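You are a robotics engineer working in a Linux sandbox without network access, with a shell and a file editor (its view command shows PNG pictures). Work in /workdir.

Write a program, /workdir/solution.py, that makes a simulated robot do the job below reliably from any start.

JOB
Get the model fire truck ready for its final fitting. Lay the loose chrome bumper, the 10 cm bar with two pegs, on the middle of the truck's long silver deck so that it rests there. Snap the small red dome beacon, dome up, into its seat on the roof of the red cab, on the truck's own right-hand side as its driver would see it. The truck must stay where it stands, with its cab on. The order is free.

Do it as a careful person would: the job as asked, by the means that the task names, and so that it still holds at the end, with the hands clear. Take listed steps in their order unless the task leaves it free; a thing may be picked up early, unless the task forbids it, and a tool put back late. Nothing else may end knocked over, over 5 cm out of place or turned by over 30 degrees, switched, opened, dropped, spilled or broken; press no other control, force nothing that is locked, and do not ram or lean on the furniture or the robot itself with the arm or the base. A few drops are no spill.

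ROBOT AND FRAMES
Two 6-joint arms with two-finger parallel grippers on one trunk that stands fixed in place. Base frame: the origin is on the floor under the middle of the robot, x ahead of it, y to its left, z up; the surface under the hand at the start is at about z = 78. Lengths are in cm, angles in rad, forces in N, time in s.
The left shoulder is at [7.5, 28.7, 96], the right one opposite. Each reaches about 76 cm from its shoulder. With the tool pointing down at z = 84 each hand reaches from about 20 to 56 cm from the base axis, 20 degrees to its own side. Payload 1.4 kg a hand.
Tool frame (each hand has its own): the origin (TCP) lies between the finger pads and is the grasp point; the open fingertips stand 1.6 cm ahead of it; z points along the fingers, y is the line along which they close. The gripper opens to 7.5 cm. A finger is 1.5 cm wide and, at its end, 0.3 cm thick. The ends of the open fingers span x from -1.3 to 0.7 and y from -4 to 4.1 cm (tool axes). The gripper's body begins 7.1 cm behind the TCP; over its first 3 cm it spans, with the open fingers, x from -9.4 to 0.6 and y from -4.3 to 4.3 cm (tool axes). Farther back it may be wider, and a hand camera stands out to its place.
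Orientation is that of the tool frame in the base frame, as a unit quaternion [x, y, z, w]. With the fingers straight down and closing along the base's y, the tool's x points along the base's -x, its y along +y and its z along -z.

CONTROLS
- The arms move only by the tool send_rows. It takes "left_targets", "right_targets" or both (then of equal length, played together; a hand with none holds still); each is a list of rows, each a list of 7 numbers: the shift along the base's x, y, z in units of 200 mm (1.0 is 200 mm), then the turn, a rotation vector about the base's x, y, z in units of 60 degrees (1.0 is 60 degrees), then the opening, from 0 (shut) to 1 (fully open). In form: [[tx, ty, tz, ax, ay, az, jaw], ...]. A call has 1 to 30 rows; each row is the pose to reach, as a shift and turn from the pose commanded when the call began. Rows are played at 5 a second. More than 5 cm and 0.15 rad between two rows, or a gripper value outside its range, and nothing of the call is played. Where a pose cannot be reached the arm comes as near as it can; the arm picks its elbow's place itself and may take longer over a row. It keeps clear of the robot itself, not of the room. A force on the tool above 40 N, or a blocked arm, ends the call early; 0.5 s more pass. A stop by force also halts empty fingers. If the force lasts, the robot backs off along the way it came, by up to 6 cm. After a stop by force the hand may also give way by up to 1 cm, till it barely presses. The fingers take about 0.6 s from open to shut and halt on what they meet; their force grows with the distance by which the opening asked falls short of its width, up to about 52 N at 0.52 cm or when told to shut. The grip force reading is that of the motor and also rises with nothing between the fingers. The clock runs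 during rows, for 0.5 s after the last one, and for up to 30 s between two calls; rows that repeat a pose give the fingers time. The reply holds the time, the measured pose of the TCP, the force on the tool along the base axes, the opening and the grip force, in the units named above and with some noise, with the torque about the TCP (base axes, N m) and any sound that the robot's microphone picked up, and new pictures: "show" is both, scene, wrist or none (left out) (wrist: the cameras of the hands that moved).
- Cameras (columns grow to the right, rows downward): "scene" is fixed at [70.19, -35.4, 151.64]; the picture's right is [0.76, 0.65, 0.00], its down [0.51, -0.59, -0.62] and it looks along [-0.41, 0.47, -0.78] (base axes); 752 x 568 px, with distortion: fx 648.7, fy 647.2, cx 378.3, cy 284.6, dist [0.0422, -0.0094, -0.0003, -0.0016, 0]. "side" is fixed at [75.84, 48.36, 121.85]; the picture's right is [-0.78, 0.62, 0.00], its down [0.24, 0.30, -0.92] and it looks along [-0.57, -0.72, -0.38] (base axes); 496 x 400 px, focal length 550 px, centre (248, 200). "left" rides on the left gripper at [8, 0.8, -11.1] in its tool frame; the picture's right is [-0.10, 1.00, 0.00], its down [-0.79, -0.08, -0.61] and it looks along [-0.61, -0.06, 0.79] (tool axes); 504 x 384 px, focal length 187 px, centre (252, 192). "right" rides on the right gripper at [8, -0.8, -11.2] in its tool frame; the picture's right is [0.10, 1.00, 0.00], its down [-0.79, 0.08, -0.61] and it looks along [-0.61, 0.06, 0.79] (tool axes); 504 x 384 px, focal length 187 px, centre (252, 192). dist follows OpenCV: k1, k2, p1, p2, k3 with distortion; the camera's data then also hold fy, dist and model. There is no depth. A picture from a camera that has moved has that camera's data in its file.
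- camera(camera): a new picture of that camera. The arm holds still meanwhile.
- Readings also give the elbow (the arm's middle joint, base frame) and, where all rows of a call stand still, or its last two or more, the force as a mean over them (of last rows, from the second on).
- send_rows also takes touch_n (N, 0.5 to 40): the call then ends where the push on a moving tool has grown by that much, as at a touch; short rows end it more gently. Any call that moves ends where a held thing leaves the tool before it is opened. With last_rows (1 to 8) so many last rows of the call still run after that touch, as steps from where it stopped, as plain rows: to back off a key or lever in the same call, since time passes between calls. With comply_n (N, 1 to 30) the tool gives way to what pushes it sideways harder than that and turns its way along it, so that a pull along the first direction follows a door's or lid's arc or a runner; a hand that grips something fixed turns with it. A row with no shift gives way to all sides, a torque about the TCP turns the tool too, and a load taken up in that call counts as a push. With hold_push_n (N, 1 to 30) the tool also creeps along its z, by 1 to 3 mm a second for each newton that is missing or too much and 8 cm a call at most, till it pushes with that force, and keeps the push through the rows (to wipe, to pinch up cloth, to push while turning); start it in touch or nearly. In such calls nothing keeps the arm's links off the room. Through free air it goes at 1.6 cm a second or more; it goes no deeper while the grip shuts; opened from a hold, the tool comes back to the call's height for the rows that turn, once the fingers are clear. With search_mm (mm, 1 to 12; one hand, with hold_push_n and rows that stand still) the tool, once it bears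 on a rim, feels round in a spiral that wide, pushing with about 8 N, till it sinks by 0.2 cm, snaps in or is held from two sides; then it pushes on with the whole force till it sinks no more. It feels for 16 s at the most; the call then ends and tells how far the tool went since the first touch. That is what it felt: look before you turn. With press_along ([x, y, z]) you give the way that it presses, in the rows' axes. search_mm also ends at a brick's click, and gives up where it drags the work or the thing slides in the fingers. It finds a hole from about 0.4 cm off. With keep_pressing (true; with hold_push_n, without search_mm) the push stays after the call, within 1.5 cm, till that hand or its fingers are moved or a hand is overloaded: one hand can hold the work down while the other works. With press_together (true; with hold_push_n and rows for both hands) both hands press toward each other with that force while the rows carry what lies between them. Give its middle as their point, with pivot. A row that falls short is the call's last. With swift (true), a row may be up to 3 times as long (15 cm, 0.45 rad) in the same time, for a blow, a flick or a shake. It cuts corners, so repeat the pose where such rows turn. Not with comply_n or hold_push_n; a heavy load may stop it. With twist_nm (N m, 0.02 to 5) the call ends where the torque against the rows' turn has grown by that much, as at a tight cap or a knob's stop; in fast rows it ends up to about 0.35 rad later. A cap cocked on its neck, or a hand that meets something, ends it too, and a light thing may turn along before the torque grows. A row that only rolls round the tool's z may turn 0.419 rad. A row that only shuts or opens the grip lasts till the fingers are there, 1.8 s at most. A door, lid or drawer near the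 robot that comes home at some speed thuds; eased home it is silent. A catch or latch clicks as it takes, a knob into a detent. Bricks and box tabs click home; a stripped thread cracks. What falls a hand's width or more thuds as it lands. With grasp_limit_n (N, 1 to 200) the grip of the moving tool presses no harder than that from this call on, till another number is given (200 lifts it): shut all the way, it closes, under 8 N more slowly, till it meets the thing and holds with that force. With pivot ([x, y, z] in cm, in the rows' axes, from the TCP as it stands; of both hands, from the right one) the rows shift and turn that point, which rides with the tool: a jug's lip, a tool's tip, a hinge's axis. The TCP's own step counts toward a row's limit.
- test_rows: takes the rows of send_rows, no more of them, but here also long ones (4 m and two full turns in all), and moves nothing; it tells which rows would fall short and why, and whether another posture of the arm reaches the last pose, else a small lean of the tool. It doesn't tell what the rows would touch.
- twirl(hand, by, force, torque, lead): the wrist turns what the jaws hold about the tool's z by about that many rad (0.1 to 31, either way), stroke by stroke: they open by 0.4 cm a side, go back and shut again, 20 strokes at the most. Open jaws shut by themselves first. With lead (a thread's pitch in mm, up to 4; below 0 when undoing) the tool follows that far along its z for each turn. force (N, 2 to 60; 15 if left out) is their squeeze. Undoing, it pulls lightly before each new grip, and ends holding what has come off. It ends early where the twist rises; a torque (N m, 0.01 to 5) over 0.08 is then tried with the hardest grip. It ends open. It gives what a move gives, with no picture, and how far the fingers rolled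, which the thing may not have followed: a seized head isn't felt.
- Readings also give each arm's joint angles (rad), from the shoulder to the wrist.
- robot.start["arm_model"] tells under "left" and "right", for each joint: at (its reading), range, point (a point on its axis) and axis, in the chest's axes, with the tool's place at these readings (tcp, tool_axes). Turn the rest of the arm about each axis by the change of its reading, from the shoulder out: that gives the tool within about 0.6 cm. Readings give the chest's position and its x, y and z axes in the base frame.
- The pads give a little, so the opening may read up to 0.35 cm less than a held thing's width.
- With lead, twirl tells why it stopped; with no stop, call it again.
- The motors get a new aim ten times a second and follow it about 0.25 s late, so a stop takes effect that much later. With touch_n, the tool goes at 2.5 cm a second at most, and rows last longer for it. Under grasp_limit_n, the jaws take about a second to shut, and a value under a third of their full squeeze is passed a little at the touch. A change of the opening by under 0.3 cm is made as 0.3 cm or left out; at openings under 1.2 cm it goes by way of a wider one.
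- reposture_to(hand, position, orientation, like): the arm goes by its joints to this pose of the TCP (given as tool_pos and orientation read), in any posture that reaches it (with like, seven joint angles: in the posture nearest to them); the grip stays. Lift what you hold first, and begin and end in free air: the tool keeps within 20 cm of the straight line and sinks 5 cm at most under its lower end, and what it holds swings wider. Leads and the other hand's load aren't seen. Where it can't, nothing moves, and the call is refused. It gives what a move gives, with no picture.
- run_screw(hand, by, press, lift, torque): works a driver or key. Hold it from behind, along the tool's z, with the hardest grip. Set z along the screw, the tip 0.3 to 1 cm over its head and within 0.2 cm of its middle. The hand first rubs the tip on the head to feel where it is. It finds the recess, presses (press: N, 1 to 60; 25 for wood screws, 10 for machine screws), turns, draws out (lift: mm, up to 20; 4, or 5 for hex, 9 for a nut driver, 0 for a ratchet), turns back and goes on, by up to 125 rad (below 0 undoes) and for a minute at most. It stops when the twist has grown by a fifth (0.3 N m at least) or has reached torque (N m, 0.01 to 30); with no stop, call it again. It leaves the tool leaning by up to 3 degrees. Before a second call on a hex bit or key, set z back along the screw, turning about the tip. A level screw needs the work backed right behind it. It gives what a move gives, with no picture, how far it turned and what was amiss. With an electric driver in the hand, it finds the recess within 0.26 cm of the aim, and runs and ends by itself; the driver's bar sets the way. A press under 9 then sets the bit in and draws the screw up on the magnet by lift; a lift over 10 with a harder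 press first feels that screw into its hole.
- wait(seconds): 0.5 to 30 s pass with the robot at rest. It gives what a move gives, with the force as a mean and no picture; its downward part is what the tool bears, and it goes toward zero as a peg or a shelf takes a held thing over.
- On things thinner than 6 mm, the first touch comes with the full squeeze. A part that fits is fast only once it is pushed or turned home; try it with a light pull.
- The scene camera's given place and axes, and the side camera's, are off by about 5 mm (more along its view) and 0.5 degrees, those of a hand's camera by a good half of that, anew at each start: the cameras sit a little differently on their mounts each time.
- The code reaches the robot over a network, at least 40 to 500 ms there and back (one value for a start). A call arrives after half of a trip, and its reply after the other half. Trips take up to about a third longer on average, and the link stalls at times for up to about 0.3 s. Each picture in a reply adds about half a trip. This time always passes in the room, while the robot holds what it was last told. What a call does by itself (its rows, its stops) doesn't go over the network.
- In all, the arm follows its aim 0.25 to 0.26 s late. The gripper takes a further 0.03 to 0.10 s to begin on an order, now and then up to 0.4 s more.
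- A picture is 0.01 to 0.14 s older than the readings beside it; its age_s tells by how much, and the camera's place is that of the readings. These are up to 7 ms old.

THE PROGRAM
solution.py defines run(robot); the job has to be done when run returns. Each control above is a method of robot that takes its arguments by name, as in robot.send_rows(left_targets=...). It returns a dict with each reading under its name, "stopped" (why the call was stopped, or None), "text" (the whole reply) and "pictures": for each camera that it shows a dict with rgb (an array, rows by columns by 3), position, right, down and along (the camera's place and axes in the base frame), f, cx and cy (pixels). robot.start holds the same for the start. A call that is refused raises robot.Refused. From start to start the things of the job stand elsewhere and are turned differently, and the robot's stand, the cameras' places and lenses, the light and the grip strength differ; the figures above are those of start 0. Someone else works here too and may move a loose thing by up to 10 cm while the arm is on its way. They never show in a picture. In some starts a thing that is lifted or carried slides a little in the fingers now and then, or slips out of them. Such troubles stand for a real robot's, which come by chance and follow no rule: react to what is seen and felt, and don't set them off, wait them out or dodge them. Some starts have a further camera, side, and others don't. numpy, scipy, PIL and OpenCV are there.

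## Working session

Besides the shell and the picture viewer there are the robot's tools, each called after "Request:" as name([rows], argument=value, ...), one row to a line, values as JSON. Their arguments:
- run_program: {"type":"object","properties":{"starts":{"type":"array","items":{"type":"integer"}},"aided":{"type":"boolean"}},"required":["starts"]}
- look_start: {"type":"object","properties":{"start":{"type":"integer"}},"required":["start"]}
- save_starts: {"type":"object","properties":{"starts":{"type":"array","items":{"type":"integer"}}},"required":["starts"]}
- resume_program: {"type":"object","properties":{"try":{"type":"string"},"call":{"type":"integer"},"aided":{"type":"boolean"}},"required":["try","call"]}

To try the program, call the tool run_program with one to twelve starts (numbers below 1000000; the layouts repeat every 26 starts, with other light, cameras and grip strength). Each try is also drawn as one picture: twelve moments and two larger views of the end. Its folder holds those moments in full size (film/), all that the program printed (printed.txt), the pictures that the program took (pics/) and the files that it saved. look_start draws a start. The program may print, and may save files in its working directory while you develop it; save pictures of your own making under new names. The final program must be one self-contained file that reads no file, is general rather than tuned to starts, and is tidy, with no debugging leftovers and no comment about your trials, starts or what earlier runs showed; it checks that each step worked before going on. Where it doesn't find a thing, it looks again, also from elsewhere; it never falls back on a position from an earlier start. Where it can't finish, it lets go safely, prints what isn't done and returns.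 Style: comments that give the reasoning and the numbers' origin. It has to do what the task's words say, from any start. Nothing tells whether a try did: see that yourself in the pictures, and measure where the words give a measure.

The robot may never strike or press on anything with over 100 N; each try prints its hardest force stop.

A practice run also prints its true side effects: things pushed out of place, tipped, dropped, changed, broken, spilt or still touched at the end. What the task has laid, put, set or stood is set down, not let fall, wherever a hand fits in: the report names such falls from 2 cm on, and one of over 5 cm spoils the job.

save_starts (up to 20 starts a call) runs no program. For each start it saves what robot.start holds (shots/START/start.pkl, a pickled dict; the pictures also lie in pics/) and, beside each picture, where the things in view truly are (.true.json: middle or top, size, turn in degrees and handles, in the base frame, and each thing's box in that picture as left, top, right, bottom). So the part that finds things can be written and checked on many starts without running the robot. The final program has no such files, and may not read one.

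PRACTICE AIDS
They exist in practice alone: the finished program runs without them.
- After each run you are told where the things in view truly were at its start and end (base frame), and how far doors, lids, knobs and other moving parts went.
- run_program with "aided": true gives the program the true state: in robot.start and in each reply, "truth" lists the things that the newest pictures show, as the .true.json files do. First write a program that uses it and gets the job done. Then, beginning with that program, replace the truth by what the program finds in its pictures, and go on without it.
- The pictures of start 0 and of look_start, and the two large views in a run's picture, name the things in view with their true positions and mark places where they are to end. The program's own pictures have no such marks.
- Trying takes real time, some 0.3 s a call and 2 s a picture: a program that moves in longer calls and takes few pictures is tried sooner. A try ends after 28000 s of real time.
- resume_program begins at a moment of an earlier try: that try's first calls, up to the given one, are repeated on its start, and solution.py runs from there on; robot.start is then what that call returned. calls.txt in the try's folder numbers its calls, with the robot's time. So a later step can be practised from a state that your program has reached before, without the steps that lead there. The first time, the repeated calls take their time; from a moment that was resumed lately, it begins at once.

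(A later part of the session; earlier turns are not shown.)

```bash
cd /workdir/dev; ls; wc -l src/*; cat src/a_head.py src/e_job.py
```

```text
__pycache__
a.txt
b.txt
cams2_005_start0_left.pkl
cams2_015_start5_left.pkl
cams2_030_start5_left.pkl
cams2_032_start9_left.pkl
cams2_032_start9_right.pkl
cams_004_start0.pkl
cams_005_start0.pkl
core.py
core_old.py
crop.py
e1.py
e10.py
e11.py
e12.py
e13.py
e14.py
e15.py
e16.py
e2.py
e3.py
e4.py
e5.py
e6.py
e7.py
e8.py
e9.py
f1.py
f2.py
ft.pkl
g1.py
geo.py
hs.pkl
kin.py
lg.py
lg2.py
list.py
m.png
m1.png
mk.sh
mont.py
o0.png
o1.png
o1.py
o2.png
o2.py
o3.py
o4.py
o5.py
o6.py
o7.py
o8.py
ortho.pkl
ortho2.pkl
p1.py
poses.py
r1.py
r2.py
r3.py
replay.py
roof.pkl
sh.py
src
src_034
t1.py
t10.py
t2.py
t3.py
t4.py
t5.py
t6.py
t7.py
t8.py
t9.py
x1.py
x2.py
x3.py
xlib.py
zoom.py
   67 src/a_head.py
  236 src/b_vis.py
   90 src/c_find.py
  261 src/d_arm.py
  431 src/e_job.py
   37 src/z_dev.py
 1122 total
"""Lay the chrome bumper on the fire truck's deck and snap the beacon into the cab's roof.

The arms' readings are off by millimetres and degrees, so the hand cameras measure each hand
against the truck itself. All places are in cm in the truck's frame: the origin on the floor
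under the cab's middle, y the way the truck drives, x to its driver's right, z up.
"""
import collections
import copy
import itertools

import cv2
import numpy as np
from scipy.spatial.transform import Rotation

UP = np.array([0.0, 0.0, 1.0])
TABLE = 78.0

# The truck's measures, taken from pictures of the model.
DECK_Z, DECK_HALF, DECK_REAR, DECK_FRONT, DECK_PLATE = 83.8, 4.83, -39.2, -7.35, 0.2
LEDGE_X, LEDGE_Z, LEDGE_REAR = -4.6, 84.7, -27.6  # a step along the deck's left side
DECK_MIDDLE = np.array([0.2, -18.6, DECK_Z])       # of the free stretch beside that step
SEAT = np.array([2.6, 0.4, 87.35])                 # the front boss on the roof's right side
# The roof is a convex cap: rings of (height, half width, y where the round front begins, front).
ROOF_RINGS, ROOF_REAR = ((86.5, 3.89, 1.9, 3.92), (87.15, 3.28, 1.7, 3.4), (87.5, 1.5, 0.5, 1.8)), -4.45
TRUCK_BOXES = np.array([
    [[-4.0, -4.5, TABLE], [4.0, 4.2, 87.5]],       # cab
    [[-5.0, -7.4, TABLE], [5.0, 5.6, 84.0]],       # bonnet and mudguards
    [[-5.0, -40.4, TABLE], [5.0, -7.3, DECK_Z]],   # body
    [[-4.6, -27.7, TABLE], [-2.4, -7.3, LEDGE_Z]],  # step
    [[-2.1, -10.5, TABLE], [2.1, -7.0, 86.5]]])    # boom rest

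# The bumper in its own frame: the origin under the bar's middle, x the way the pegs point.
BAR_HEIGHT, BAR_WIDTH, BAR_HALF = 0.95, 1.55, 4.8
STRIP_HALF = np.array([0.54, 2.85])                # the cream strip on top of the bar
PEG_Y, PEG_Z, PEG_END = 1.2, 0.4, 2.75

# The beacon: a red dome on a chrome rim with a peg below; heights above the peg's end.
DOME_WIDTH, DOME_Z = 0.75, 0.8

# A finger's outline as its hand's camera sees it: (tool x, thickness outward from the pad, tool z).
FINGER = np.array([[-2.78, 0, -1.5], [-0.46, 0, 1.6], [0.59, 0, 1.6], [0.59, 0.29, 1.6],
                   [0.66, 0.74, -1.16], [0.66, 1.3, -2.5]])
FULL_OPEN = 7.5


class Trouble(Exception):
    """A step did not work; the text says which."""


def turn(vector):
    return Rotation.from_rotvec(vector).as_matrix()


def turn_between(start, end):
    return Rotation.from_matrix(end @ start.T).as_rotvec()


def attitude(yaw, pitch=0.0, roll=0.0):
    """Tool axes from degrees. All zero: fingers down, closing along y, the camera on the -x side.
    Pitch leans the fingers away from the camera, roll leans them along their closing line."""
    return Rotation.from_euler("ZYX", [yaw, -pitch, roll], degrees=True).as_matrix() @ np.diag([-1, 1, -1])


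def length(vectors):
    return np.linalg.norm(vectors, axis=-1)


# ---------------------------------------------------------------- the job

ROOF_MIDDLE = np.array([0.0, 0.0, 87.0])
HOLD_DOWN = np.array([0.5, -27.0, DECK_Z])  # just ahead of the rear axle, so that all wheels bear
HOVER = 4.5         # the height from which a hand has its last wide look, 2 cm over the bumper's lamps
TOUCH_GAP = 0.1     # the fingertips' outline stays this far above what they rest on
DOME_GRIP_Z = 0.45  # ... over the peg's end: on the dome's straight part, and off the roof once seated
DOME_STRADDLE = 2.8

# The ways to take the bumper: the hand's yaw from the pegs' direction (degrees), where along that
# direction the fingers go, and their opening as they come down: across the bar, or round both pegs.
Grip = collections.namedtuple("Grip", "yaw x straddle cost")
GRIPS = [Grip(-90, -0.15, 2.8, 0), Grip(90, -0.15, 2.8, 0), Grip(0, 2.0, 3.9, 8), Grip(180, 2.0, 3.9, 8)]
TIP_MIDDLE = np.mean(TIP_X)


def note(*words):
    pass


def lowest_tip(R, opening):
    """The height of the fingers' lowest corner over the TCP (below 0)."""
    return min(R[2] @ [x, side * opening / 2, TIP_Z] for x in TIP_X for side in (-1, 1))


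def over(place, R, grip_x, height, opening):
    """The TCP's place that puts the point grip_x of the fingers' end edge straight above place,
    with their lowest corner at that height over it."""
    p = place - R @ [grip_x, 0, TIP_Z]
    return np.r_[p[:2], place[2] + height - lowest_tip(R, opening)]


class Job:
    def __init__(self, robot):
        self.link = Link(robot)
        self.left, self.right = self.hands = [Hand(self.link, side) for side in ("left", "right")]
        self.fixed = [name for name in ("scene", "side") if name in robot.start["pictures"]]
        self.first_views = [View(robot.start["pictures"][side]) for side in ("left", "right")]

    # -------- finding the way about

    def survey(self):
        """Fold both arms back, which frees the view, and find the truck."""
        for hand in self.hands:
            hand.follow(hand.between([hand.joints(), hand.parking()]), FULL_OPEN)
        # The fixed cameras' places are the better known; the hands' first pictures are the reserve.
        for view in itertools.chain((self.link.view(name) for name in reversed(self.fixed)), self.first_views):
            _, origin, yaw = find_truck(view)
            fitted = self.align_fixed(view.inside(turn(UP * yaw), origin))
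            if fitted is not None:
                axes = view.axes @ fitted.axes.T
                frame = turn(UP * np.arctan2(axes[1, 0], axes[0, 0]))
                roof = view.on_level(fitted.project(ROOF_MIDDLE), ROOF_MIDDLE[2])
                for hand in self.hands:
                    hand.frame, hand.origin = frame, roof - ROOF_MIDDLE
                note("truck", hand.origin, np.degrees(np.arctan2(axes[1, 0], axes[0, 0])))
                return
        raise Trouble("the truck is not to be seen")

    @staticmethod
    def align_fixed(view):
        # The truck may be some cm and degrees off, the camera's own tilt only about 0.5 degrees.
        return align_with_truck(view, ROOF_MIDDLE, np.array([1.5, 1.5, 0.4, 0.008, 0.008, 0.06]))

    def fixed_views(self):
        """New pictures of the fixed cameras, in the truck's frame."""
        for name in self.fixed:
            view = self.link.view(name).inside(self.left.frame, self.left.origin)
            yield self.align_fixed(view) or view

    @staticmethod
    def park(hand):
        if np.abs(hand.joints() - hand.parking()).max() > 0.2:
            hand.travel(hand.parking())

    def lookout(self, hand, place):
        """Look down on the truck and on place from above, and take the hand's bearings anew."""
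        # Looking slantwise along the truck shows the roof and the whole deck.
        y = np.clip(place[1], -22, 0)
        yaw = -40 if y > -8 else hand.bearing(place) / 2
        for x, z in ((3, 94), (0, 96), (-4, 94)):
            p = np.array([x, y, z])
            choices = (hand.solve(p, attitude(yaw, pitch), 0.05) for pitch in range(5, 41, 5))
            q = next((q for q in choices if q is not None), None)
            if q is not None:
                hand.travel(q, FULL_OPEN)
                hand.look()
                if hand.sight_fingers(afresh=True):
                    view = hand.sight_truck(afresh=True)
                    note("lookout", hand, view is not None)
                    if view is not None:
                        return view
        raise Trouble(f"the {hand.side} hand's camera can't make out the truck")

    @staticmethod
    def home_in(hand, aim, measure, tolerance, tries, openings=None):
        """Slide in again and again, correcting the aim, till the error that measure() gives (cm, in
        the truck's frame) passes tolerance(error). Gives the aim and whether it passed."""
        for count in range(tries):
            hand.slide_in(aim, openings=openings)
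            error = measure()
            note("  home_in", error)
            if tolerance(error):
                return aim, True
            # Later errors are mostly chance, which should not be followed in full.
            aim = hand.moved(aim, error * (0.85 if count < 1 or length(error) > 0.6 else 0.5 if count < 4 else 0.3))
        return aim, False

    # -------- taking a part

    @staticmethod
    def rate(hand, place, R, grip_x, opening, elbow):
        """What it costs to stand at place: coming near the truck, and bending the elbow less than
        the given angle (rad). A stretched arm jumps by millimetres whenever it is told anything."""
        p = over(place, R, grip_x, 0, opening)
        gap = min(hand.clearance(p + z * UP, R, opening, table=False) for z in (0, 2, HOVER))
        q = hand.solve(p, R, 0.06) if gap > 0.3 else None
        return np.inf if q is None else 25 * max(0, 1.5 - gap) + 100 * max(0, elbow - q[2])

    @staticmethod
    def cheapest(choices, rate):
        """Of the choices, each a cost followed by the arguments of rate, the one that costs least
        once rate's cost is added; or None."""
        best = np.inf, None
        for cost, *choice in sorted(choices):
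            if cost < best[0]:
                best = min(best, (cost + rate(*choice), *choice), key=lambda rated: rated[0])
        return best if best[0] < np.inf else None

    @staticmethod
    def feel(hand, aim, level):
        """From aim, go down till the fingers meet a surface near that level. The camera gives its
        height only to some millimetres, and a grip needs it to one.
        Gives the aim at which they just touch; the hand is left pressing with about 6 N."""
        def height():
            p, R = hand.pose()
            return p[2] + lowest_tip(R, hand.opening) - TOUCH_GAP - level

        start = height()
        for below in (0.9, 1.4, 1.9):
            hand.slide_in(hand.moved(aim, -(start + below) * UP))
            found = height()
            note("touch", hand, below, found)
            if found + below > 0.7:  # held up by more than friction could
                hand.offset = hand.offset - found * UP
                return hand.moved(aim, (found - start) * UP)
        raise Trouble("the fingers don't meet the surface")

    # -------- the bumper

    def seek_bumper(self):
        for view in self.fixed_views():
            score, place, yaw = find_bumper(view, np.array([10.0, -18.0]), 34, TABLE)
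            note("seek bumper", score, place, np.degrees(yaw))
            if score > 0.32:
                return place, yaw
        raise Trouble("the bumper is not to be seen")

    def sight_bumper(self, view, near, reach, level=TABLE):
        score, place, yaw = find_bumper(view, near, reach, level)
        found = measure_bumper(view, place, yaw) if score > 0.2 else None
        note("sight bumper", score, found)
        return found

    @staticmethod
    def plan_deck(hand, grip, pitch):
        """The hand's attitude that lays the bumper along the deck, or None."""
        for yaw in sorted((grip.yaw, grip.yaw - 180), key=lambda yaw: -np.cos(np.radians(yaw - hand.bearing(DECK_MIDDLE)))):
            if hand.solve(DECK_MIDDLE + 3 * UP, attitude(yaw, pitch), 0.05) is not None:
                return attitude(yaw, pitch)
        return None

    def plan_bumper(self, hand, place, yaw):
        """The most upright way to take the bumper that also reaches the deck: (cost, grip, pitch,
        roll). Rolling lifts one pad off the low bar, so it costs the most."""
        def rate(grip, pitch, roll):
            cost = self.rate(hand, place + grip.x * turn(UP * yaw)[:, 0], attitude(np.degrees(yaw) + grip.yaw, pitch, roll),
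                             TIP_MIDDLE, grip.straddle, 0.8)
            return cost if cost == np.inf or self.plan_deck(hand, grip, pitch) is not None else np.inf

        return self.cheapest([(grip.cost + abs(pitch) + 3 * abs(roll), grip, pitch, roll) for grip in GRIPS
                              for pitch in range(-20, 41, 4) for roll in (range(-24, 25, 4) if grip.x < 0 else [0])], rate)

    def take_bumper(self):
        """Gives the hand that holds it, the hand's attitude for the deck and the bumper's axes and
        origin in the tool's frame."""
        place, yaw = self.seek_bumper()
        plans = [(plan[0] + 5 * (hand is self.left), hand) for hand in self.hands if (plan := self.plan_bumper(hand, place, yaw))]
        if not plans:
            raise Trouble("the bumper is out of reach")
        hand = min(plans, key=lambda plan: plan[0])[1]
        view = self.lookout(hand, place)
        score, *found = find_bumper(view, place, 12, TABLE)
        note("lookout bumper", score, found)
        if score > 0.32:
            place, yaw = measure_bumper(view, *found) or found

        def goal(R, height):
            return over(place + grip.x * turn(UP * yaw)[:, 0], R, TIP_MIDDLE, height, grip.straddle)

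        for _ in range(4):  # till it is found where it was expected
            plan = self.plan_bumper(hand, place, yaw)
            note("plan", hand.side, plan)
            if plan is None:
                raise Trouble("the bumper is out of reach")
            _, grip, pitch, roll = plan
            R = attitude(np.degrees(yaw) + grip.yaw, pitch, roll)
            hand.travel(hand.moved(hand.solve(goal(R, 0), R), HOVER * UP), grip.straddle)
            found = self.sight_bumper(hand.look(), place, 12)
            if found is None:
                raise Trouble("the bumper is not where it was")
            (was, was_yaw), (place, yaw) = (place, yaw), found
            if length(place - was) < 1.5 and np.cos(yaw - was_yaw) > np.cos(0.07):
                break

        def error(height):
            nonlocal place
            found = measure_bumper(hand.look(), place, yaw)
            note("  track bumper", found)
            place = found[0] if found else place
            p, now = hand.pose()
            return goal(now, height) - p

        aim = hand.moved(hand.joints(), error(1.9))
        aim, there = self.home_in(hand, aim, lambda: error(1.9), lambda e: length(e[:2]) < 0.2 and abs(e[2]) < 0.4, 8)
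        # The fingers stay lightly on the table, which keeps them at the low bar's height.
        aim = hand.moved(self.feel(hand, aim, TABLE), -0.3 * UP)
        aim, there = self.home_in(hand, aim, lambda: error(0) * [1, 1, 0], lambda e: length(e) < 0.3, 6)
        p, R = hand.pose()
        held = R.T @ (place - p)
        held[1] = 0 if grip.x > 0 else held[1]
        axes = R.T @ turn(UP * yaw)
        hand.set_opening(0, 3)
        note("closed bumper", hand.read("gripper_width"), held)
        hand.rise(3)
        hand.look()
        note("lifted bumper", hand.read("gripper_width"))
        if hand.read("gripper_width") < 0.4:
            raise Trouble("the bumper is not in the fingers")
        hand.load = np.array([[*(held + axes @ [0, y, 1]), 1] for y in (-4, 0, 4)])
        return hand, self.plan_deck(hand, grip, pitch), grip, axes, held

    def lay_bumper(self):
        hand, R, grip, axes, held = self.take_bumper()
        # The whole of it, pegs included, is to lie in the middle, a little away from the step.
        middle = held + axes[:, 0] * (PEG_END - BAR_WIDTH / 2) / 2
        goal = DECK_MIDDLE + [0.3, 0, 0] - R @ middle
        aim = hand.solve(goal + 1.0 * UP, R, 0)
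        hand.travel(hand.moved(aim, 1.5 * UP))
        note("carried", hand.read("gripper_width"))

        def error(height):
            hand.look()
            note("sight bumper", hand.sight_truck(afresh=False) is not None, hand)
            return goal + height * UP - hand.pose()[0]

        aim, _ = self.home_in(hand, aim, lambda: error(1.0), lambda e: length(e) < 0.3, 4)
        hand.slide_in(hand.moved(aim, -1.5 * UP))
        note("down bumper", error(0), hand.read("gripper_width"))
        hand.send([hand.aim] * 5, np.linspace(hand.read("gripper_width"), grip.straddle, 5))
        hand.load = np.zeros((0, 4))
        hand.rise(4)
        view = hand.look()
        note("final", self.sight_bumper(view, DECK_MIDDLE, 6, DECK_Z))

    # -------- the beacon

    def seek_beacon(self):
        for view in self.fixed_views():
            found = find_beacons(view, np.array([10.0, -10.0, 0]), 32)
            note("seek beacon", found[:2])
            if found and found[0][0] > 0.13:
                return found[0][1]
        raise Trouble("the beacon is not to be seen")

    @staticmethod
    def dome_grip_x(pitch):
        """A leaning pad reaches lowest at one corner, so the dome is taken nearer to that."""
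        return np.clip(0.15 + pitch / 70, -0.2, 0.45)

    @staticmethod
    def plan_seat(hand, pitch):
        """Best is the view from the front left, with the roof and the deck beside the fingers."""
        for yaw in sorted(range(-120, 121, 10), key=lambda yaw: abs(yaw + 29)):
            R = attitude(yaw, pitch)
            p = over(SEAT, R, 0.2, 0, 1)
            q = hand.solve(p, R, 0.1)
            if q is not None and q[2] > 0.8:
                return R
        return None

    def plan_beacon(self, hand, dome):
        """The most upright way to take the beacon that also reaches the seat: (cost, yaw, pitch). The
        pads must stand plumb, since the dome lines up with them, and the less the hand turns
        afterwards the better."""
        pitches = [pitch for pitch in range(-15, 46, 3) if self.plan_seat(hand, pitch) is not None]
        return self.cheapest(
            [(abs(pitch - 6) + abs(yaw + 30) / 8, yaw, pitch) for pitch in pitches for yaw in range(-180, 180, 5)],
            lambda yaw, pitch: self.rate(hand, dome - DOME_Z * UP, attitude(yaw, pitch), self.dome_grip_x(pitch), DOME_STRADDLE, 0.95))

    def hold_truck(self, hand):
        """The seat lies ahead of the front axle, and the push that snaps the beacon in would about
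        tip the truck. A few newtons on the deck prevent that, and keep it from rolling."""
        self.lookout(hand, HOLD_DOWN)
        yaw = hand.bearing(HOLD_DOWN)
        _, pitch = self.cheapest([(pitch, pitch) for pitch in range(0, 31, 5)], lambda pitch: self.rate(
            hand, HOLD_DOWN + 2 * UP, attitude(yaw, pitch), TIP_MIDDLE, 1.5, 1.1))
        R = attitude(yaw, pitch)
        aim = hand.solve(over(HOLD_DOWN, R, TIP_MIDDLE, 1.5, 1.5), R)
        hand.travel(hand.moved(aim, 1.5 * UP), 1.5)
        hand.slide_in(aim)
        self.feel(hand, aim, DECK_Z)

    def take_beacon(self, hand, dome):
        found = find_beacons(self.lookout(hand, dome), dome, 12)
        if found and found[0][0] > 0.13:
            dome = found[0][1]
        for _ in range(4):  # till it is found where it was expected
            plan = self.plan_beacon(hand, dome)
            note("plan", hand.side, plan, dome)
            if plan is None:
                raise Trouble("the beacon is out of reach")
            R, grip_x = attitude(*plan[1:]), self.dome_grip_x(plan[2])
            hand.travel(hand.moved(hand.solve(over(dome - DOME_Z * UP, R, grip_x, 0, DOME_STRADDLE), R), HOVER * UP), DOME_STRADDLE)
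            found = find_beacons(hand.look(), dome, 12)
            note("hover", found[:2], hand)
            if not found or found[0][0] < 0.2:
                raise Trouble("the beacon is not where it was")
            was, dome = dome, found[0][1]
            if length(dome - was) < 1.5:
                break

        def error(height):
            nonlocal dome
            hand.look()
            hand.sight_fingers(afresh=False)
            view = hand.placed()
            pixel = measure_dome(view, dome, 1.0)
            if pixel is None:
                raise Trouble("the beacon is not where it was")
            dome = view.on_level(pixel, TABLE + DOME_Z)
            p, now = hand.pose()
            return over(dome - DOME_Z * UP, now, grip_x, height, DOME_WIDTH) - p

        aim = hand.moved(hand.joints(), error(2.0))
        aim, _ = self.home_in(hand, aim, lambda: error(2.0), lambda e: length(e[:2]) < 0.25 and abs(e[2]) < 0.4, 6)
        aim = hand.moved(self.feel(hand, aim, TABLE), (DOME_GRIP_Z - TOUCH_GAP) * UP)
        aim, _ = self.home_in(hand, aim, lambda: error(DOME_GRIP_Z), lambda e: length(e) < 0.25, 6)
        aim, there = self.home_in(hand, aim, lambda: error(DOME_GRIP_Z), lambda e: (
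            abs(e @ R[:, 1]) < 0.04 and abs(e[2]) < 0.08 and length(e[:2]) < 0.15), 30, (2.6, 1.6))
        if not there:
            raise Trouble("the fingers won't centre on the beacon")
        p, now = hand.pose()
        held = now.T @ (dome - p) * [1, 0, 1]
        note("before close", hand, held)
        hand.set_opening(0, 1)
        hand.look()
        note("closed", hand, hand.read("gripper_width"), hand.pose()[0] - p)
        hand.rise(3)
        hand.look()
        note("lifted", hand, hand.read("gripper_width"))
        pixel = measure_dome(hand.own, held, 0.6)
        if pixel is None or not 0.4 < hand.read("gripper_width") < 1.1:
            raise Trouble("the beacon is not in the fingers")
        up, ray = R[2], hand.own.ray(pixel)
        held = hand.own.place + ray * ((held - hand.own.place) @ up) / (ray @ up)
        note("held", held)
        return plan[2], held, pixel

    def seat_beacon(self):
        dome = self.seek_beacon()
        hand = self.left
        self.hold_truck(self.right)
        pitch, held, pixel = self.take_beacon(hand, dome)
        R, target = self.plan_seat(hand, pitch), SEAT + DOME_Z * UP
        hand.travel(hand.moved(hand.solve(target - R @ held, R, 0), 2.5 * UP))
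        hand.look()
        note("over seat", hand.sight_truck(afresh=False) is not None, hand, hand.read("gripper_width"))
        aim = hand.solve(target + 0.6 * UP - R @ held, R, 0)

        def sight():
            hand.look()
            view = hand.sight_truck(afresh=False)
            if view is None:
                raise Trouble("the roof can't be made out")
            note("  seat", hand)
            return view

        def error():
            sight()
            p, now = hand.pose()
            return target + 0.6 * UP - (p + now @ held)

        aim, _ = self.home_in(hand, aim, error, lambda e: length(e[:2]) < 0.15 and abs(e[2]) < 0.3, 8)
        free = hand.reading()[0][2]  # the height that this aim gives in free air
        drop, tried = 0.6 + 1.2, np.zeros(3)
        for count in range(20):
            heard = hand.slide_in(hand.moved(aim, -drop * UP), 2)
            push = hand.reading()[0][2] - (free - drop)
            miss = target - sight().on_level(pixel, target[2])
            p, now = hand.pose()
            note("peck", count, "ray", miss, "held", target - p - now @ held, "push", push, hand.read("wrist_force"), heard, hand.read("gripper_width"))
            if "snap" in heard:
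                break
            drop += 0.7 * (1.4 - push)
            radius, angle = 0.1 * np.sqrt(count), 2.4 * count
            next_try = radius * np.array([np.cos(angle), np.sin(angle), 0])
            aim = hand.moved(aim, next_try - tried + (0.8 if count == 0 else 0.5) * (miss + tried))
            tried = next_try
        else:
            raise Trouble("the beacon doesn't snap in")
        hand.send([hand.moved(hand.aim, (push - 0.3) * UP)] * 2)
        hand.send([hand.aim] * 4, np.linspace(0.5, 2.0, 4))
        hand.rise(3)
        hand.look()
        note("released", hand)


def run(robot):
    job = Job(robot)
    job.survey()
    for step in (job.seat_beacon, job.lay_bumper):
        try:
            step()
        except Trouble as trouble:
            print("NOT DONE", step.__name__, trouble)
            for hand in job.hands:
                hand.set_opening(3)
        for hand in job.hands:
            hand.rise(3)
            job.park(hand)
```

```bash
cd /workdir/dev; cat src/d_arm.py src/z_dev.py; cat t8.py; cat mk.sh
```

```text
# ---------------------------------------------------------------- the arms

# How far (rad) each joint trails its aim before friction lets it move, from the shoulder out.
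DEAD_BAND = np.array([3, 13, 6, 5, 3, 6]) * 1e-3
STRAIGHT_ELBOW = 0.3  # rad: the arm is stretched at 0.24, and near that the hand can't be steered
TIP_Z, TIP_X = 1.6, (-0.46, 0.59)  # the fingers' end edge in the tool's frame


class Link:
    """The robot, with the newest of each reading."""

    def __init__(self, robot):
        self.robot, self.state = robot, dict(robot.start)

    def call(self, control, **arguments):
        reply = getattr(self.robot, control)(**arguments)
        self.state.update(reply)
        return reply

    def view(self, camera):
        return View(self.call("camera", camera=camera)["pictures"][camera])


class Arm:
    """One arm's kinematics and moves, by its readings and in the base frame. Moves are planned for
    the joints, since that is where the friction is."""

    def __init__(self, link, side):
        self.link, self.side = link, side
        model = link.state["arm_model"][side]
        chest = Rotation.from_matrix(np.transpose(link.state["chest axes"])).as_matrix()
        origin = np.array(link.state["chest position"])
        self.used = length(model["axis"]) > 0.5  # six of the seven listed joints exist
        self.rest = np.array(model["at"])[self.used]
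        self.low, self.high = np.array(model["range"])[self.used].T
        self.low[2] = STRAIGHT_ELBOW
        self.points = np.array(model["point"])[self.used] @ chest.T + origin
        self.axes = np.array(model["axis"])[self.used] @ chest.T
        self.axes /= length(self.axes)[:, None]
        self.rest_tcp = chest @ model["tcp"] + origin
        self.rest_axes = Rotation.from_matrix(chest @ np.transpose(model["tool_axes"])).as_matrix()
        self.aim = self.joints()  # what was last commanded, less the sag: rows count from it
        self.opening = FULL_OPEN

    def read(self, name):
        return np.array(self.link.state[f"{self.side}_{name}"])

    def joints(self):
        return self.read("joint angles")[self.used]

    def reading(self):
        return self.read("tool_pos"), Rotation.from_quat(self.read("orientation")).as_matrix()

    def forward(self, q, jacobian=False):
        steps = turn(self.axes * (q - self.rest)[:, None])
        R, t = np.eye(3), np.zeros(3)
        points, axes = np.empty((6, 3)), np.empty((6, 3))
        for j in range(6):
            points[j], axes[j] = R @ self.points[j] + t, R @ self.axes[j]
            R = R @ steps[j]
            t = points[j] - R @ self.points[j]
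        p, R = R @ self.rest_tcp + t, R @ self.rest_axes
        if jacobian:  # a radian counts as 20 cm, the length of the hand
            return p, R, np.vstack([np.cross(axes, p - points).T, 20 * axes.T])
        return p, R

    def inverse(self, p, R, margin):
        """The joints for a pose, keeping the margin (rad) from their limits, or None."""
        bearing, rest_bearing = (np.arctan2(*(to - self.points[0])[1::-1]) for to in (p, self.rest_tcp))
        swivel = (np.arctan2(-R[0, 1], R[1, 1]) - bearing + np.pi) % (2 * np.pi) - np.pi
        if abs(swivel) > self.high[5] + 0.4:
            return None
        q = np.array([self.rest[0] + bearing - rest_bearing, 1.0, 1.0, 1.0, np.pi / 2, swivel])
        last = np.inf
        for _ in range(30):
            q = np.clip(q, self.low + margin, self.high - margin)
            p_now, R_now, J = self.forward(q, True)
            error = np.r_[p - p_now, 20 * turn_between(R_now, R)]
            if length(error) < 0.005:
                return q
            if length(error) > 0.97 * last:
                break
            last = length(error)
            step = np.linalg.solve(J.T @ J + 0.02 * np.eye(6), J.T @ error)
            q = q + step / max(1, np.abs(step).max() / 0.5)
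        return None

    def shifted(self, q, shift):
        """Joints that shift the hand; its attitude is kept as far as the joints allow."""
        steps = int(np.ceil(length(shift) / 1.0))
        for _ in range(steps):
            J = self.forward(q, True)[2] * np.array([1, 1, 1, 0.1, 0.1, 0.1])[:, None]
            wanted = np.r_[np.divide(shift, steps), 0, 0, 0]
            q = np.clip(q + np.linalg.solve(J.T @ J + 0.5 * np.eye(6), J.T @ wanted), self.low, self.high)
        return q

    def send(self, aims, openings=None, **options):
        """Play joint aims as rows. Gives what was heard meanwhile."""
        openings = np.broadcast_to(self.opening if openings is None else openings, len(aims))
        self.opening, heard = openings[-1], ""
        for first in range(0, len(aims), 30):
            p0, R0 = self.forward(self.aim)
            rows = [[*((p - p0) / 20), *(turn_between(R0, R) / (np.pi / 3)), opening / FULL_OPEN]
                    for (p, R), opening in zip(map(self.forward, aims[first:first + 30]), openings[first:])]
            reply = self.link.call("send_rows", **{f"{self.side}_targets": np.array(rows).tolist()}, **options)
            heard += "".join(line for line in reply["text"].split("\n") if line.startswith("heard"))
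            self.aim = aims[first + len(rows) - 1]
            if reply["stopped"] or "out of reach" in reply["text"]:
                self.aim = self.joints()
                raise Trouble(f"the {self.side} arm was stopped: {reply['stopped'] or 'out of reach'}")
        return heard

    def set_opening(self, opening, rows=2, **options):
        return self.send([self.aim] * rows, opening, **options)

    def between(self, corners):
        """Joint waypoints through the corners, about 2 cm or 0.07 rad of the hand apart."""
        path = []
        for start, end in zip(corners, corners[1:]):
            J = self.forward((start + end) / 2, True)[2] @ (end - start)
            steps = int(np.ceil(max(length(J[:3]) / 2, length(J[3:]) / 20 / 0.07, np.abs(end - start).max() / 0.1)))
            path += [start + (end - start) * (k + 1) / steps for k in range(steps)]
        return path

    def follow(self, path, openings=None):
        """Go along joint waypoints, each joint's aim leading by its dead band."""
        start = last = self.joints()
        lead, aims = self.aim - last, []
        for q in path + path[-1:]:
            moving = np.abs(q - last) > 4e-4
            lead = np.where(moving, np.sign(q - last) * DEAD_BAND, lead)
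            last = np.where(moving, q, last)
            aims.append(last + lead)
        heard = self.send(aims, openings)
        q = self.joints()  # a joint that has moved trails by its dead band; the rest is sag
        self.aim = q + np.where(np.abs(q - start) > 0.02, lead, np.clip(self.aim - q, -1.5 * DEAD_BAND, 1.5 * DEAD_BAND))
        return heard

    def slide_in(self, aim, run_up=1.0, openings=None):
        """Come down onto an aim so that every joint is sliding, and always the same way round:
        friction then leaves the hand at the same place each time, within a millimetre. The wrist
        makes up for the sideways part; a run-up of 1 is about a centimetre high."""
        J = self.forward(aim, True)[2]
        way = np.array([3.5, 16, 10.5, 0, 0, 9]) * 1e-3 * run_up
        way[3:5] = np.linalg.lstsq(J[:2, 3:5], -J[:2] @ way, rcond=None)[0]
        lead, rows = np.sign(way) * DEAD_BAND, 2 + round(run_up)
        back = self.between([self.aim, aim - way - lead])
        aims = back + back[-1:] + [aim + lead - way * k / rows for k in range(rows, -1, -1)] + [aim + lead, aim]
        if openings:  # wide on the way, narrow once there
            return self.send(aims + [aim], [openings[0]] * len(aims) + [openings[1]])
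        return self.send(aims)


class Hand(Arm):
    """An arm as its camera measures it against the truck, in the truck's frame."""

    def __init__(self, link, side):
        super().__init__(link, side)
        self.frame, self.origin = np.eye(3), np.zeros(3)  # the truck's frame in the base frame
        self.twist, self.offset = np.eye(3), np.zeros(3)  # from the read pose to the true one
        self.mount = np.eye(3), np.zeros(3)               # from the camera's given seat to its true one
        self.own = None                                   # the newest picture, in the tool's frame
        self.load = np.zeros((0, 4))                      # balls for what it holds, as in shape()

    def true(self, p, R):
        return (p - self.origin) @ self.frame + self.offset, self.twist @ self.frame.T @ R

    def pose(self):
        return self.true(*self.reading())

    def solve(self, p, R, margin=0.02):
        return self.inverse(self.frame @ (p - self.offset) + self.origin, self.frame @ self.twist.T @ R, margin)

    def moved(self, q, shift):
        return self.shifted(q, self.frame @ shift)

    def bearing(self, p):
        """The direction (degrees) in which a place lies from the shoulder."""
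        x, y, _ = p - (self.points[0] - self.origin) @ self.frame
        return np.degrees(np.arctan2(y, x))

    def shape(self, opening):
        """Balls (tool x, y, z, radius) round the fingers, the body, the camera and the load."""
        balls = [(x, side * (opening / 2 + thick), z, 0) for side in (-1, 1)
                 for z, back, thick in ((TIP_Z, -0.5, 0.3), (-1.2, -2.6, 0.8), (-3, -4.2, 1.6), (-5, -6.5, 2.6))
                 for x in np.linspace(back, 0.6, 3)]
        balls += [(x, y, -7.1, 0) for x in np.linspace(-9.4, 0.6, 5) for y in (-4.3, 0, 4.3)]
        balls += [(3, 0, -13, 0.8), (6, 0, -13, 0.8), (8.6, 0.8 if self.side == "left" else -0.8, -11.9, 1.8)]
        return np.vstack([balls, self.load])

    def clearance(self, p, R, opening, table=True):
        balls = self.shape(opening)
        points = balls[:, :3] @ R.T + p
        outside = np.maximum(np.maximum(TRUCK_BOXES[:, None, 0] - points, points - TRUCK_BOXES[:, None, 1]), 0)
        gaps = length(outside).min(axis=0)
        if table:  # 1.5 cm more for the loose parts on it
            gaps = np.minimum(gaps, points[:, 2] - TABLE - 1.5)
        return (gaps - balls[:, 3]).min()

    def travel(self, goal, opening=None):
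        """Go to the joints of goal by the lowest way that keeps 2 cm off the truck and the table.
        Where the ends are nearer than that, the way must leave them steeply."""
        start = self.joints()
        widest = max(self.opening, opening or 0)
        ends = [self.true(*self.forward(q)) for q in (start, goal)]
        ends = [(p, self.clearance(p, R, widest)) for p, R in ends]
        for up, down in sorted(itertools.product((0, 3, 6, 9, 13), repeat=2), key=sum):
            path = self.between([start, self.moved(start, UP * up), self.moved(goal, UP * down), goal])
            if all(self.clearance(p, R, widest) > min(2.0, *(gap + 0.5 * length((p - end)[:2]) for end, gap in ends)) - 0.15
                   for p, R in (self.true(*self.forward(q)) for q in path)):
                return self.follow(path or [goal], opening)
        raise Trouble(f"the {self.side} hand has no free way")

    def rise(self, height):
        q = self.joints()
        return self.follow([self.moved(q, UP * z) for z in np.linspace(0, height, 2 + int(height))[1:]])

    def parking(self):
        """Beside the robot, back from the table and clear of the other arm."""
        side = 1 if self.side == "left" else -1
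        return self.inverse(np.array([23, side * 39, 100]), attitude(side * 25), 0.02)

    def look(self):
        own = self.link.view(self.side).inside(*self.reading()[::-1]).carried(*self.mount)
        mask_gripper(own, self.read("gripper_width"))
        self.own = own
        return self.placed()

    def placed(self):
        """The newest picture in the truck's frame."""
        return self.own.carried(*self.pose()[::-1])

    def sight_fingers(self, afresh):
        """Correct the camera's seat by where the newest picture shows the fingers. Only wide open
        do they tell their distance; after that, just their middle is followed."""
        own, width = copy.copy(self.own), self.read("gripper_width")
        own.clear = np.ones_like(own.clear)
        slack, reaches = ([0.3, 0.3, 0.3, 0.003, 0.003, 0.003], (8, 6, 4, 3, 2, 2)) if afresh else ([0, 0.05, 0, 0, 0, 0], (2, 2))
        fitted, counts = fit_edges(own, lambda view: finger_outlines(view, width), own.place, np.array(slack), reaches)
        if any(fits < 0.6 * seen for seen, fits in counts):
            return False
        axes = fitted.axes @ own.axes.T
        self.mount = axes @ self.mount[0], axes @ (self.mount[1] - own.place) + fitted.place
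        mask_gripper(fitted, width)
        self.own = fitted
        return True

    def sight_truck(self, afresh):
        """Correct the hand's pose by where the newest picture shows the truck, and give the picture
        with that pose. The readings' twist hardly changes, so only a fresh start takes it over."""
        p, R = self.pose()
        slack = np.array([1.2, 1.2, 0.7, 0.06, 0.06, 0.06] if afresh else [0.4, 0.4, 0.3, 0.015, 0.015, 0.015])
        fitted = align_with_truck(self.placed(), p, slack)
        if fitted is not None:
            axes = fitted.axes @ self.own.axes.T
            self.offset = self.offset + fitted.place - axes @ self.own.place - p
            if afresh:
                self.twist = axes @ R.T @ self.twist
        return fitted




# ---- dev wrapper
import sys, pickle, time
sys.path.insert(0,'/workdir/dev')
import geo
np.set_printoptions(precision=2,suppress=True,linewidth=200,legacy='1.25')
_LOG=[]; _S={}
_call=Link.call
def _dev_call(self,control,**kw):
    r=_call(self,control,**kw); _S['link']=self
    pics={k:dict(v,rgb=cv2.imencode('.png',v['rgb'])[1]) for k,v in r.get('pictures',{}).items()} if SAVE else {}
    _LOG.append((control,dict({k:v for k,v in self.state.items() if k!='arm_model'},pictures=pics)))
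    for t in r.get('truth',None) or []: _S[t['name']]=dict(t,n=len(_LOG))
    for l in r['text'].split('\n'):
        if l.startswith('heard') or (l and not l.startswith(('left','right','chest','time_s','picture')) and control=='send_rows'): print('   #%d'%len(_LOG),l[:150])
    return r
Link.call=_dev_call
SAVE=True
def _truth(name):
    t,c=_S.get(name),_S.get('truck cab')
    if not t or not c: return ''
    return '%s%s t%d y%d%s'%(name.split()[-1][:2],np.array(t['centre'])-[*c['centre'][:2],0],t['tilt'],t['yaw'],'' if t['n']==len(_LOG) else '(old)')
def note(*w):
    def f(x):
        if isinstance(x,Hand): return '<%s dp%s dR%s %s>'%(x.side[0],x.offset,np.degrees(Rotation.from_matrix(x.twist).as_rotvec()).round(1),_truth('roof beacon'))
        if isinstance(x,(float,np.floating)): return '%.2f'%x
        if isinstance(x,(tuple,list)): return '('+' '.join(f(y) for y in x)+')'
        return str(x)
    with open('notes.txt','a') as o: print('#%d'%len(_LOG),*map(f,w),_truth('chrome bumper') if 'bumper' in str(w[0]) or w[0] in('final',) else '',file=o)
_run=run
def run(robot):
    t=time.process_time()
    pickle.dump(robot.start,open('start.pkl','wb'))
    try: _run(robot)
    finally:
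        pickle.dump(_LOG,open('log.pkl','wb')); note('cpu',time.process_time()-t)
from replay import *
import time
m,_=load('034_start0','/workdir/solution.py')
class R: pass
for s in range(26):
    r=R(); r.start=geo.start(s); j=m.Job(r); o=geo.origin(s); T=geo.truth(s)
    for h in j.hands: h.origin=o
    b=T['chrome bumper']; yaw=np.radians(b['yaw']); place=np.r_[(np.array(b['centre'])-o)[:2],78]-0.89*np.array([np.cos(yaw),np.sin(yaw),0])
    t=time.time(); out=[]
    for h in j.hands:
        p=j.plan_bumper(h,place,yaw)
        if p:
            Rr=m.attitude(b['yaw']+p[1].yaw,p[2],p[3]); pp=m.over(place+p[1].x*np.array([np.cos(yaw),np.sin(yaw),0]),Rr,.05,0,3)
            out.append('%s c%d g%d p%d r%d q%.2f gap%.1f'%(h.side[0],p[0],p[1].yaw,p[2],p[3],h.solve(pp,Rr)[2],h.clearance(pp,Rr,p[1].straddle,False)))
    t1=time.time()-t; pb=j.plan_beacon(j.left,np.array([12,-2.8,78.8]))
    print(s,o[:2],place[:2].round(1),b['yaw'],out,'be %d %d %d'%pb,'t %.1f %.1f'%(t1,time.time()-t-t1))
#!/bin/sh
cd /workdir/dev/src; cat a_head.py b_vis.py c_find.py d_arm.py e_job.py z_dev.py $1 > /workdir/solution.py
```

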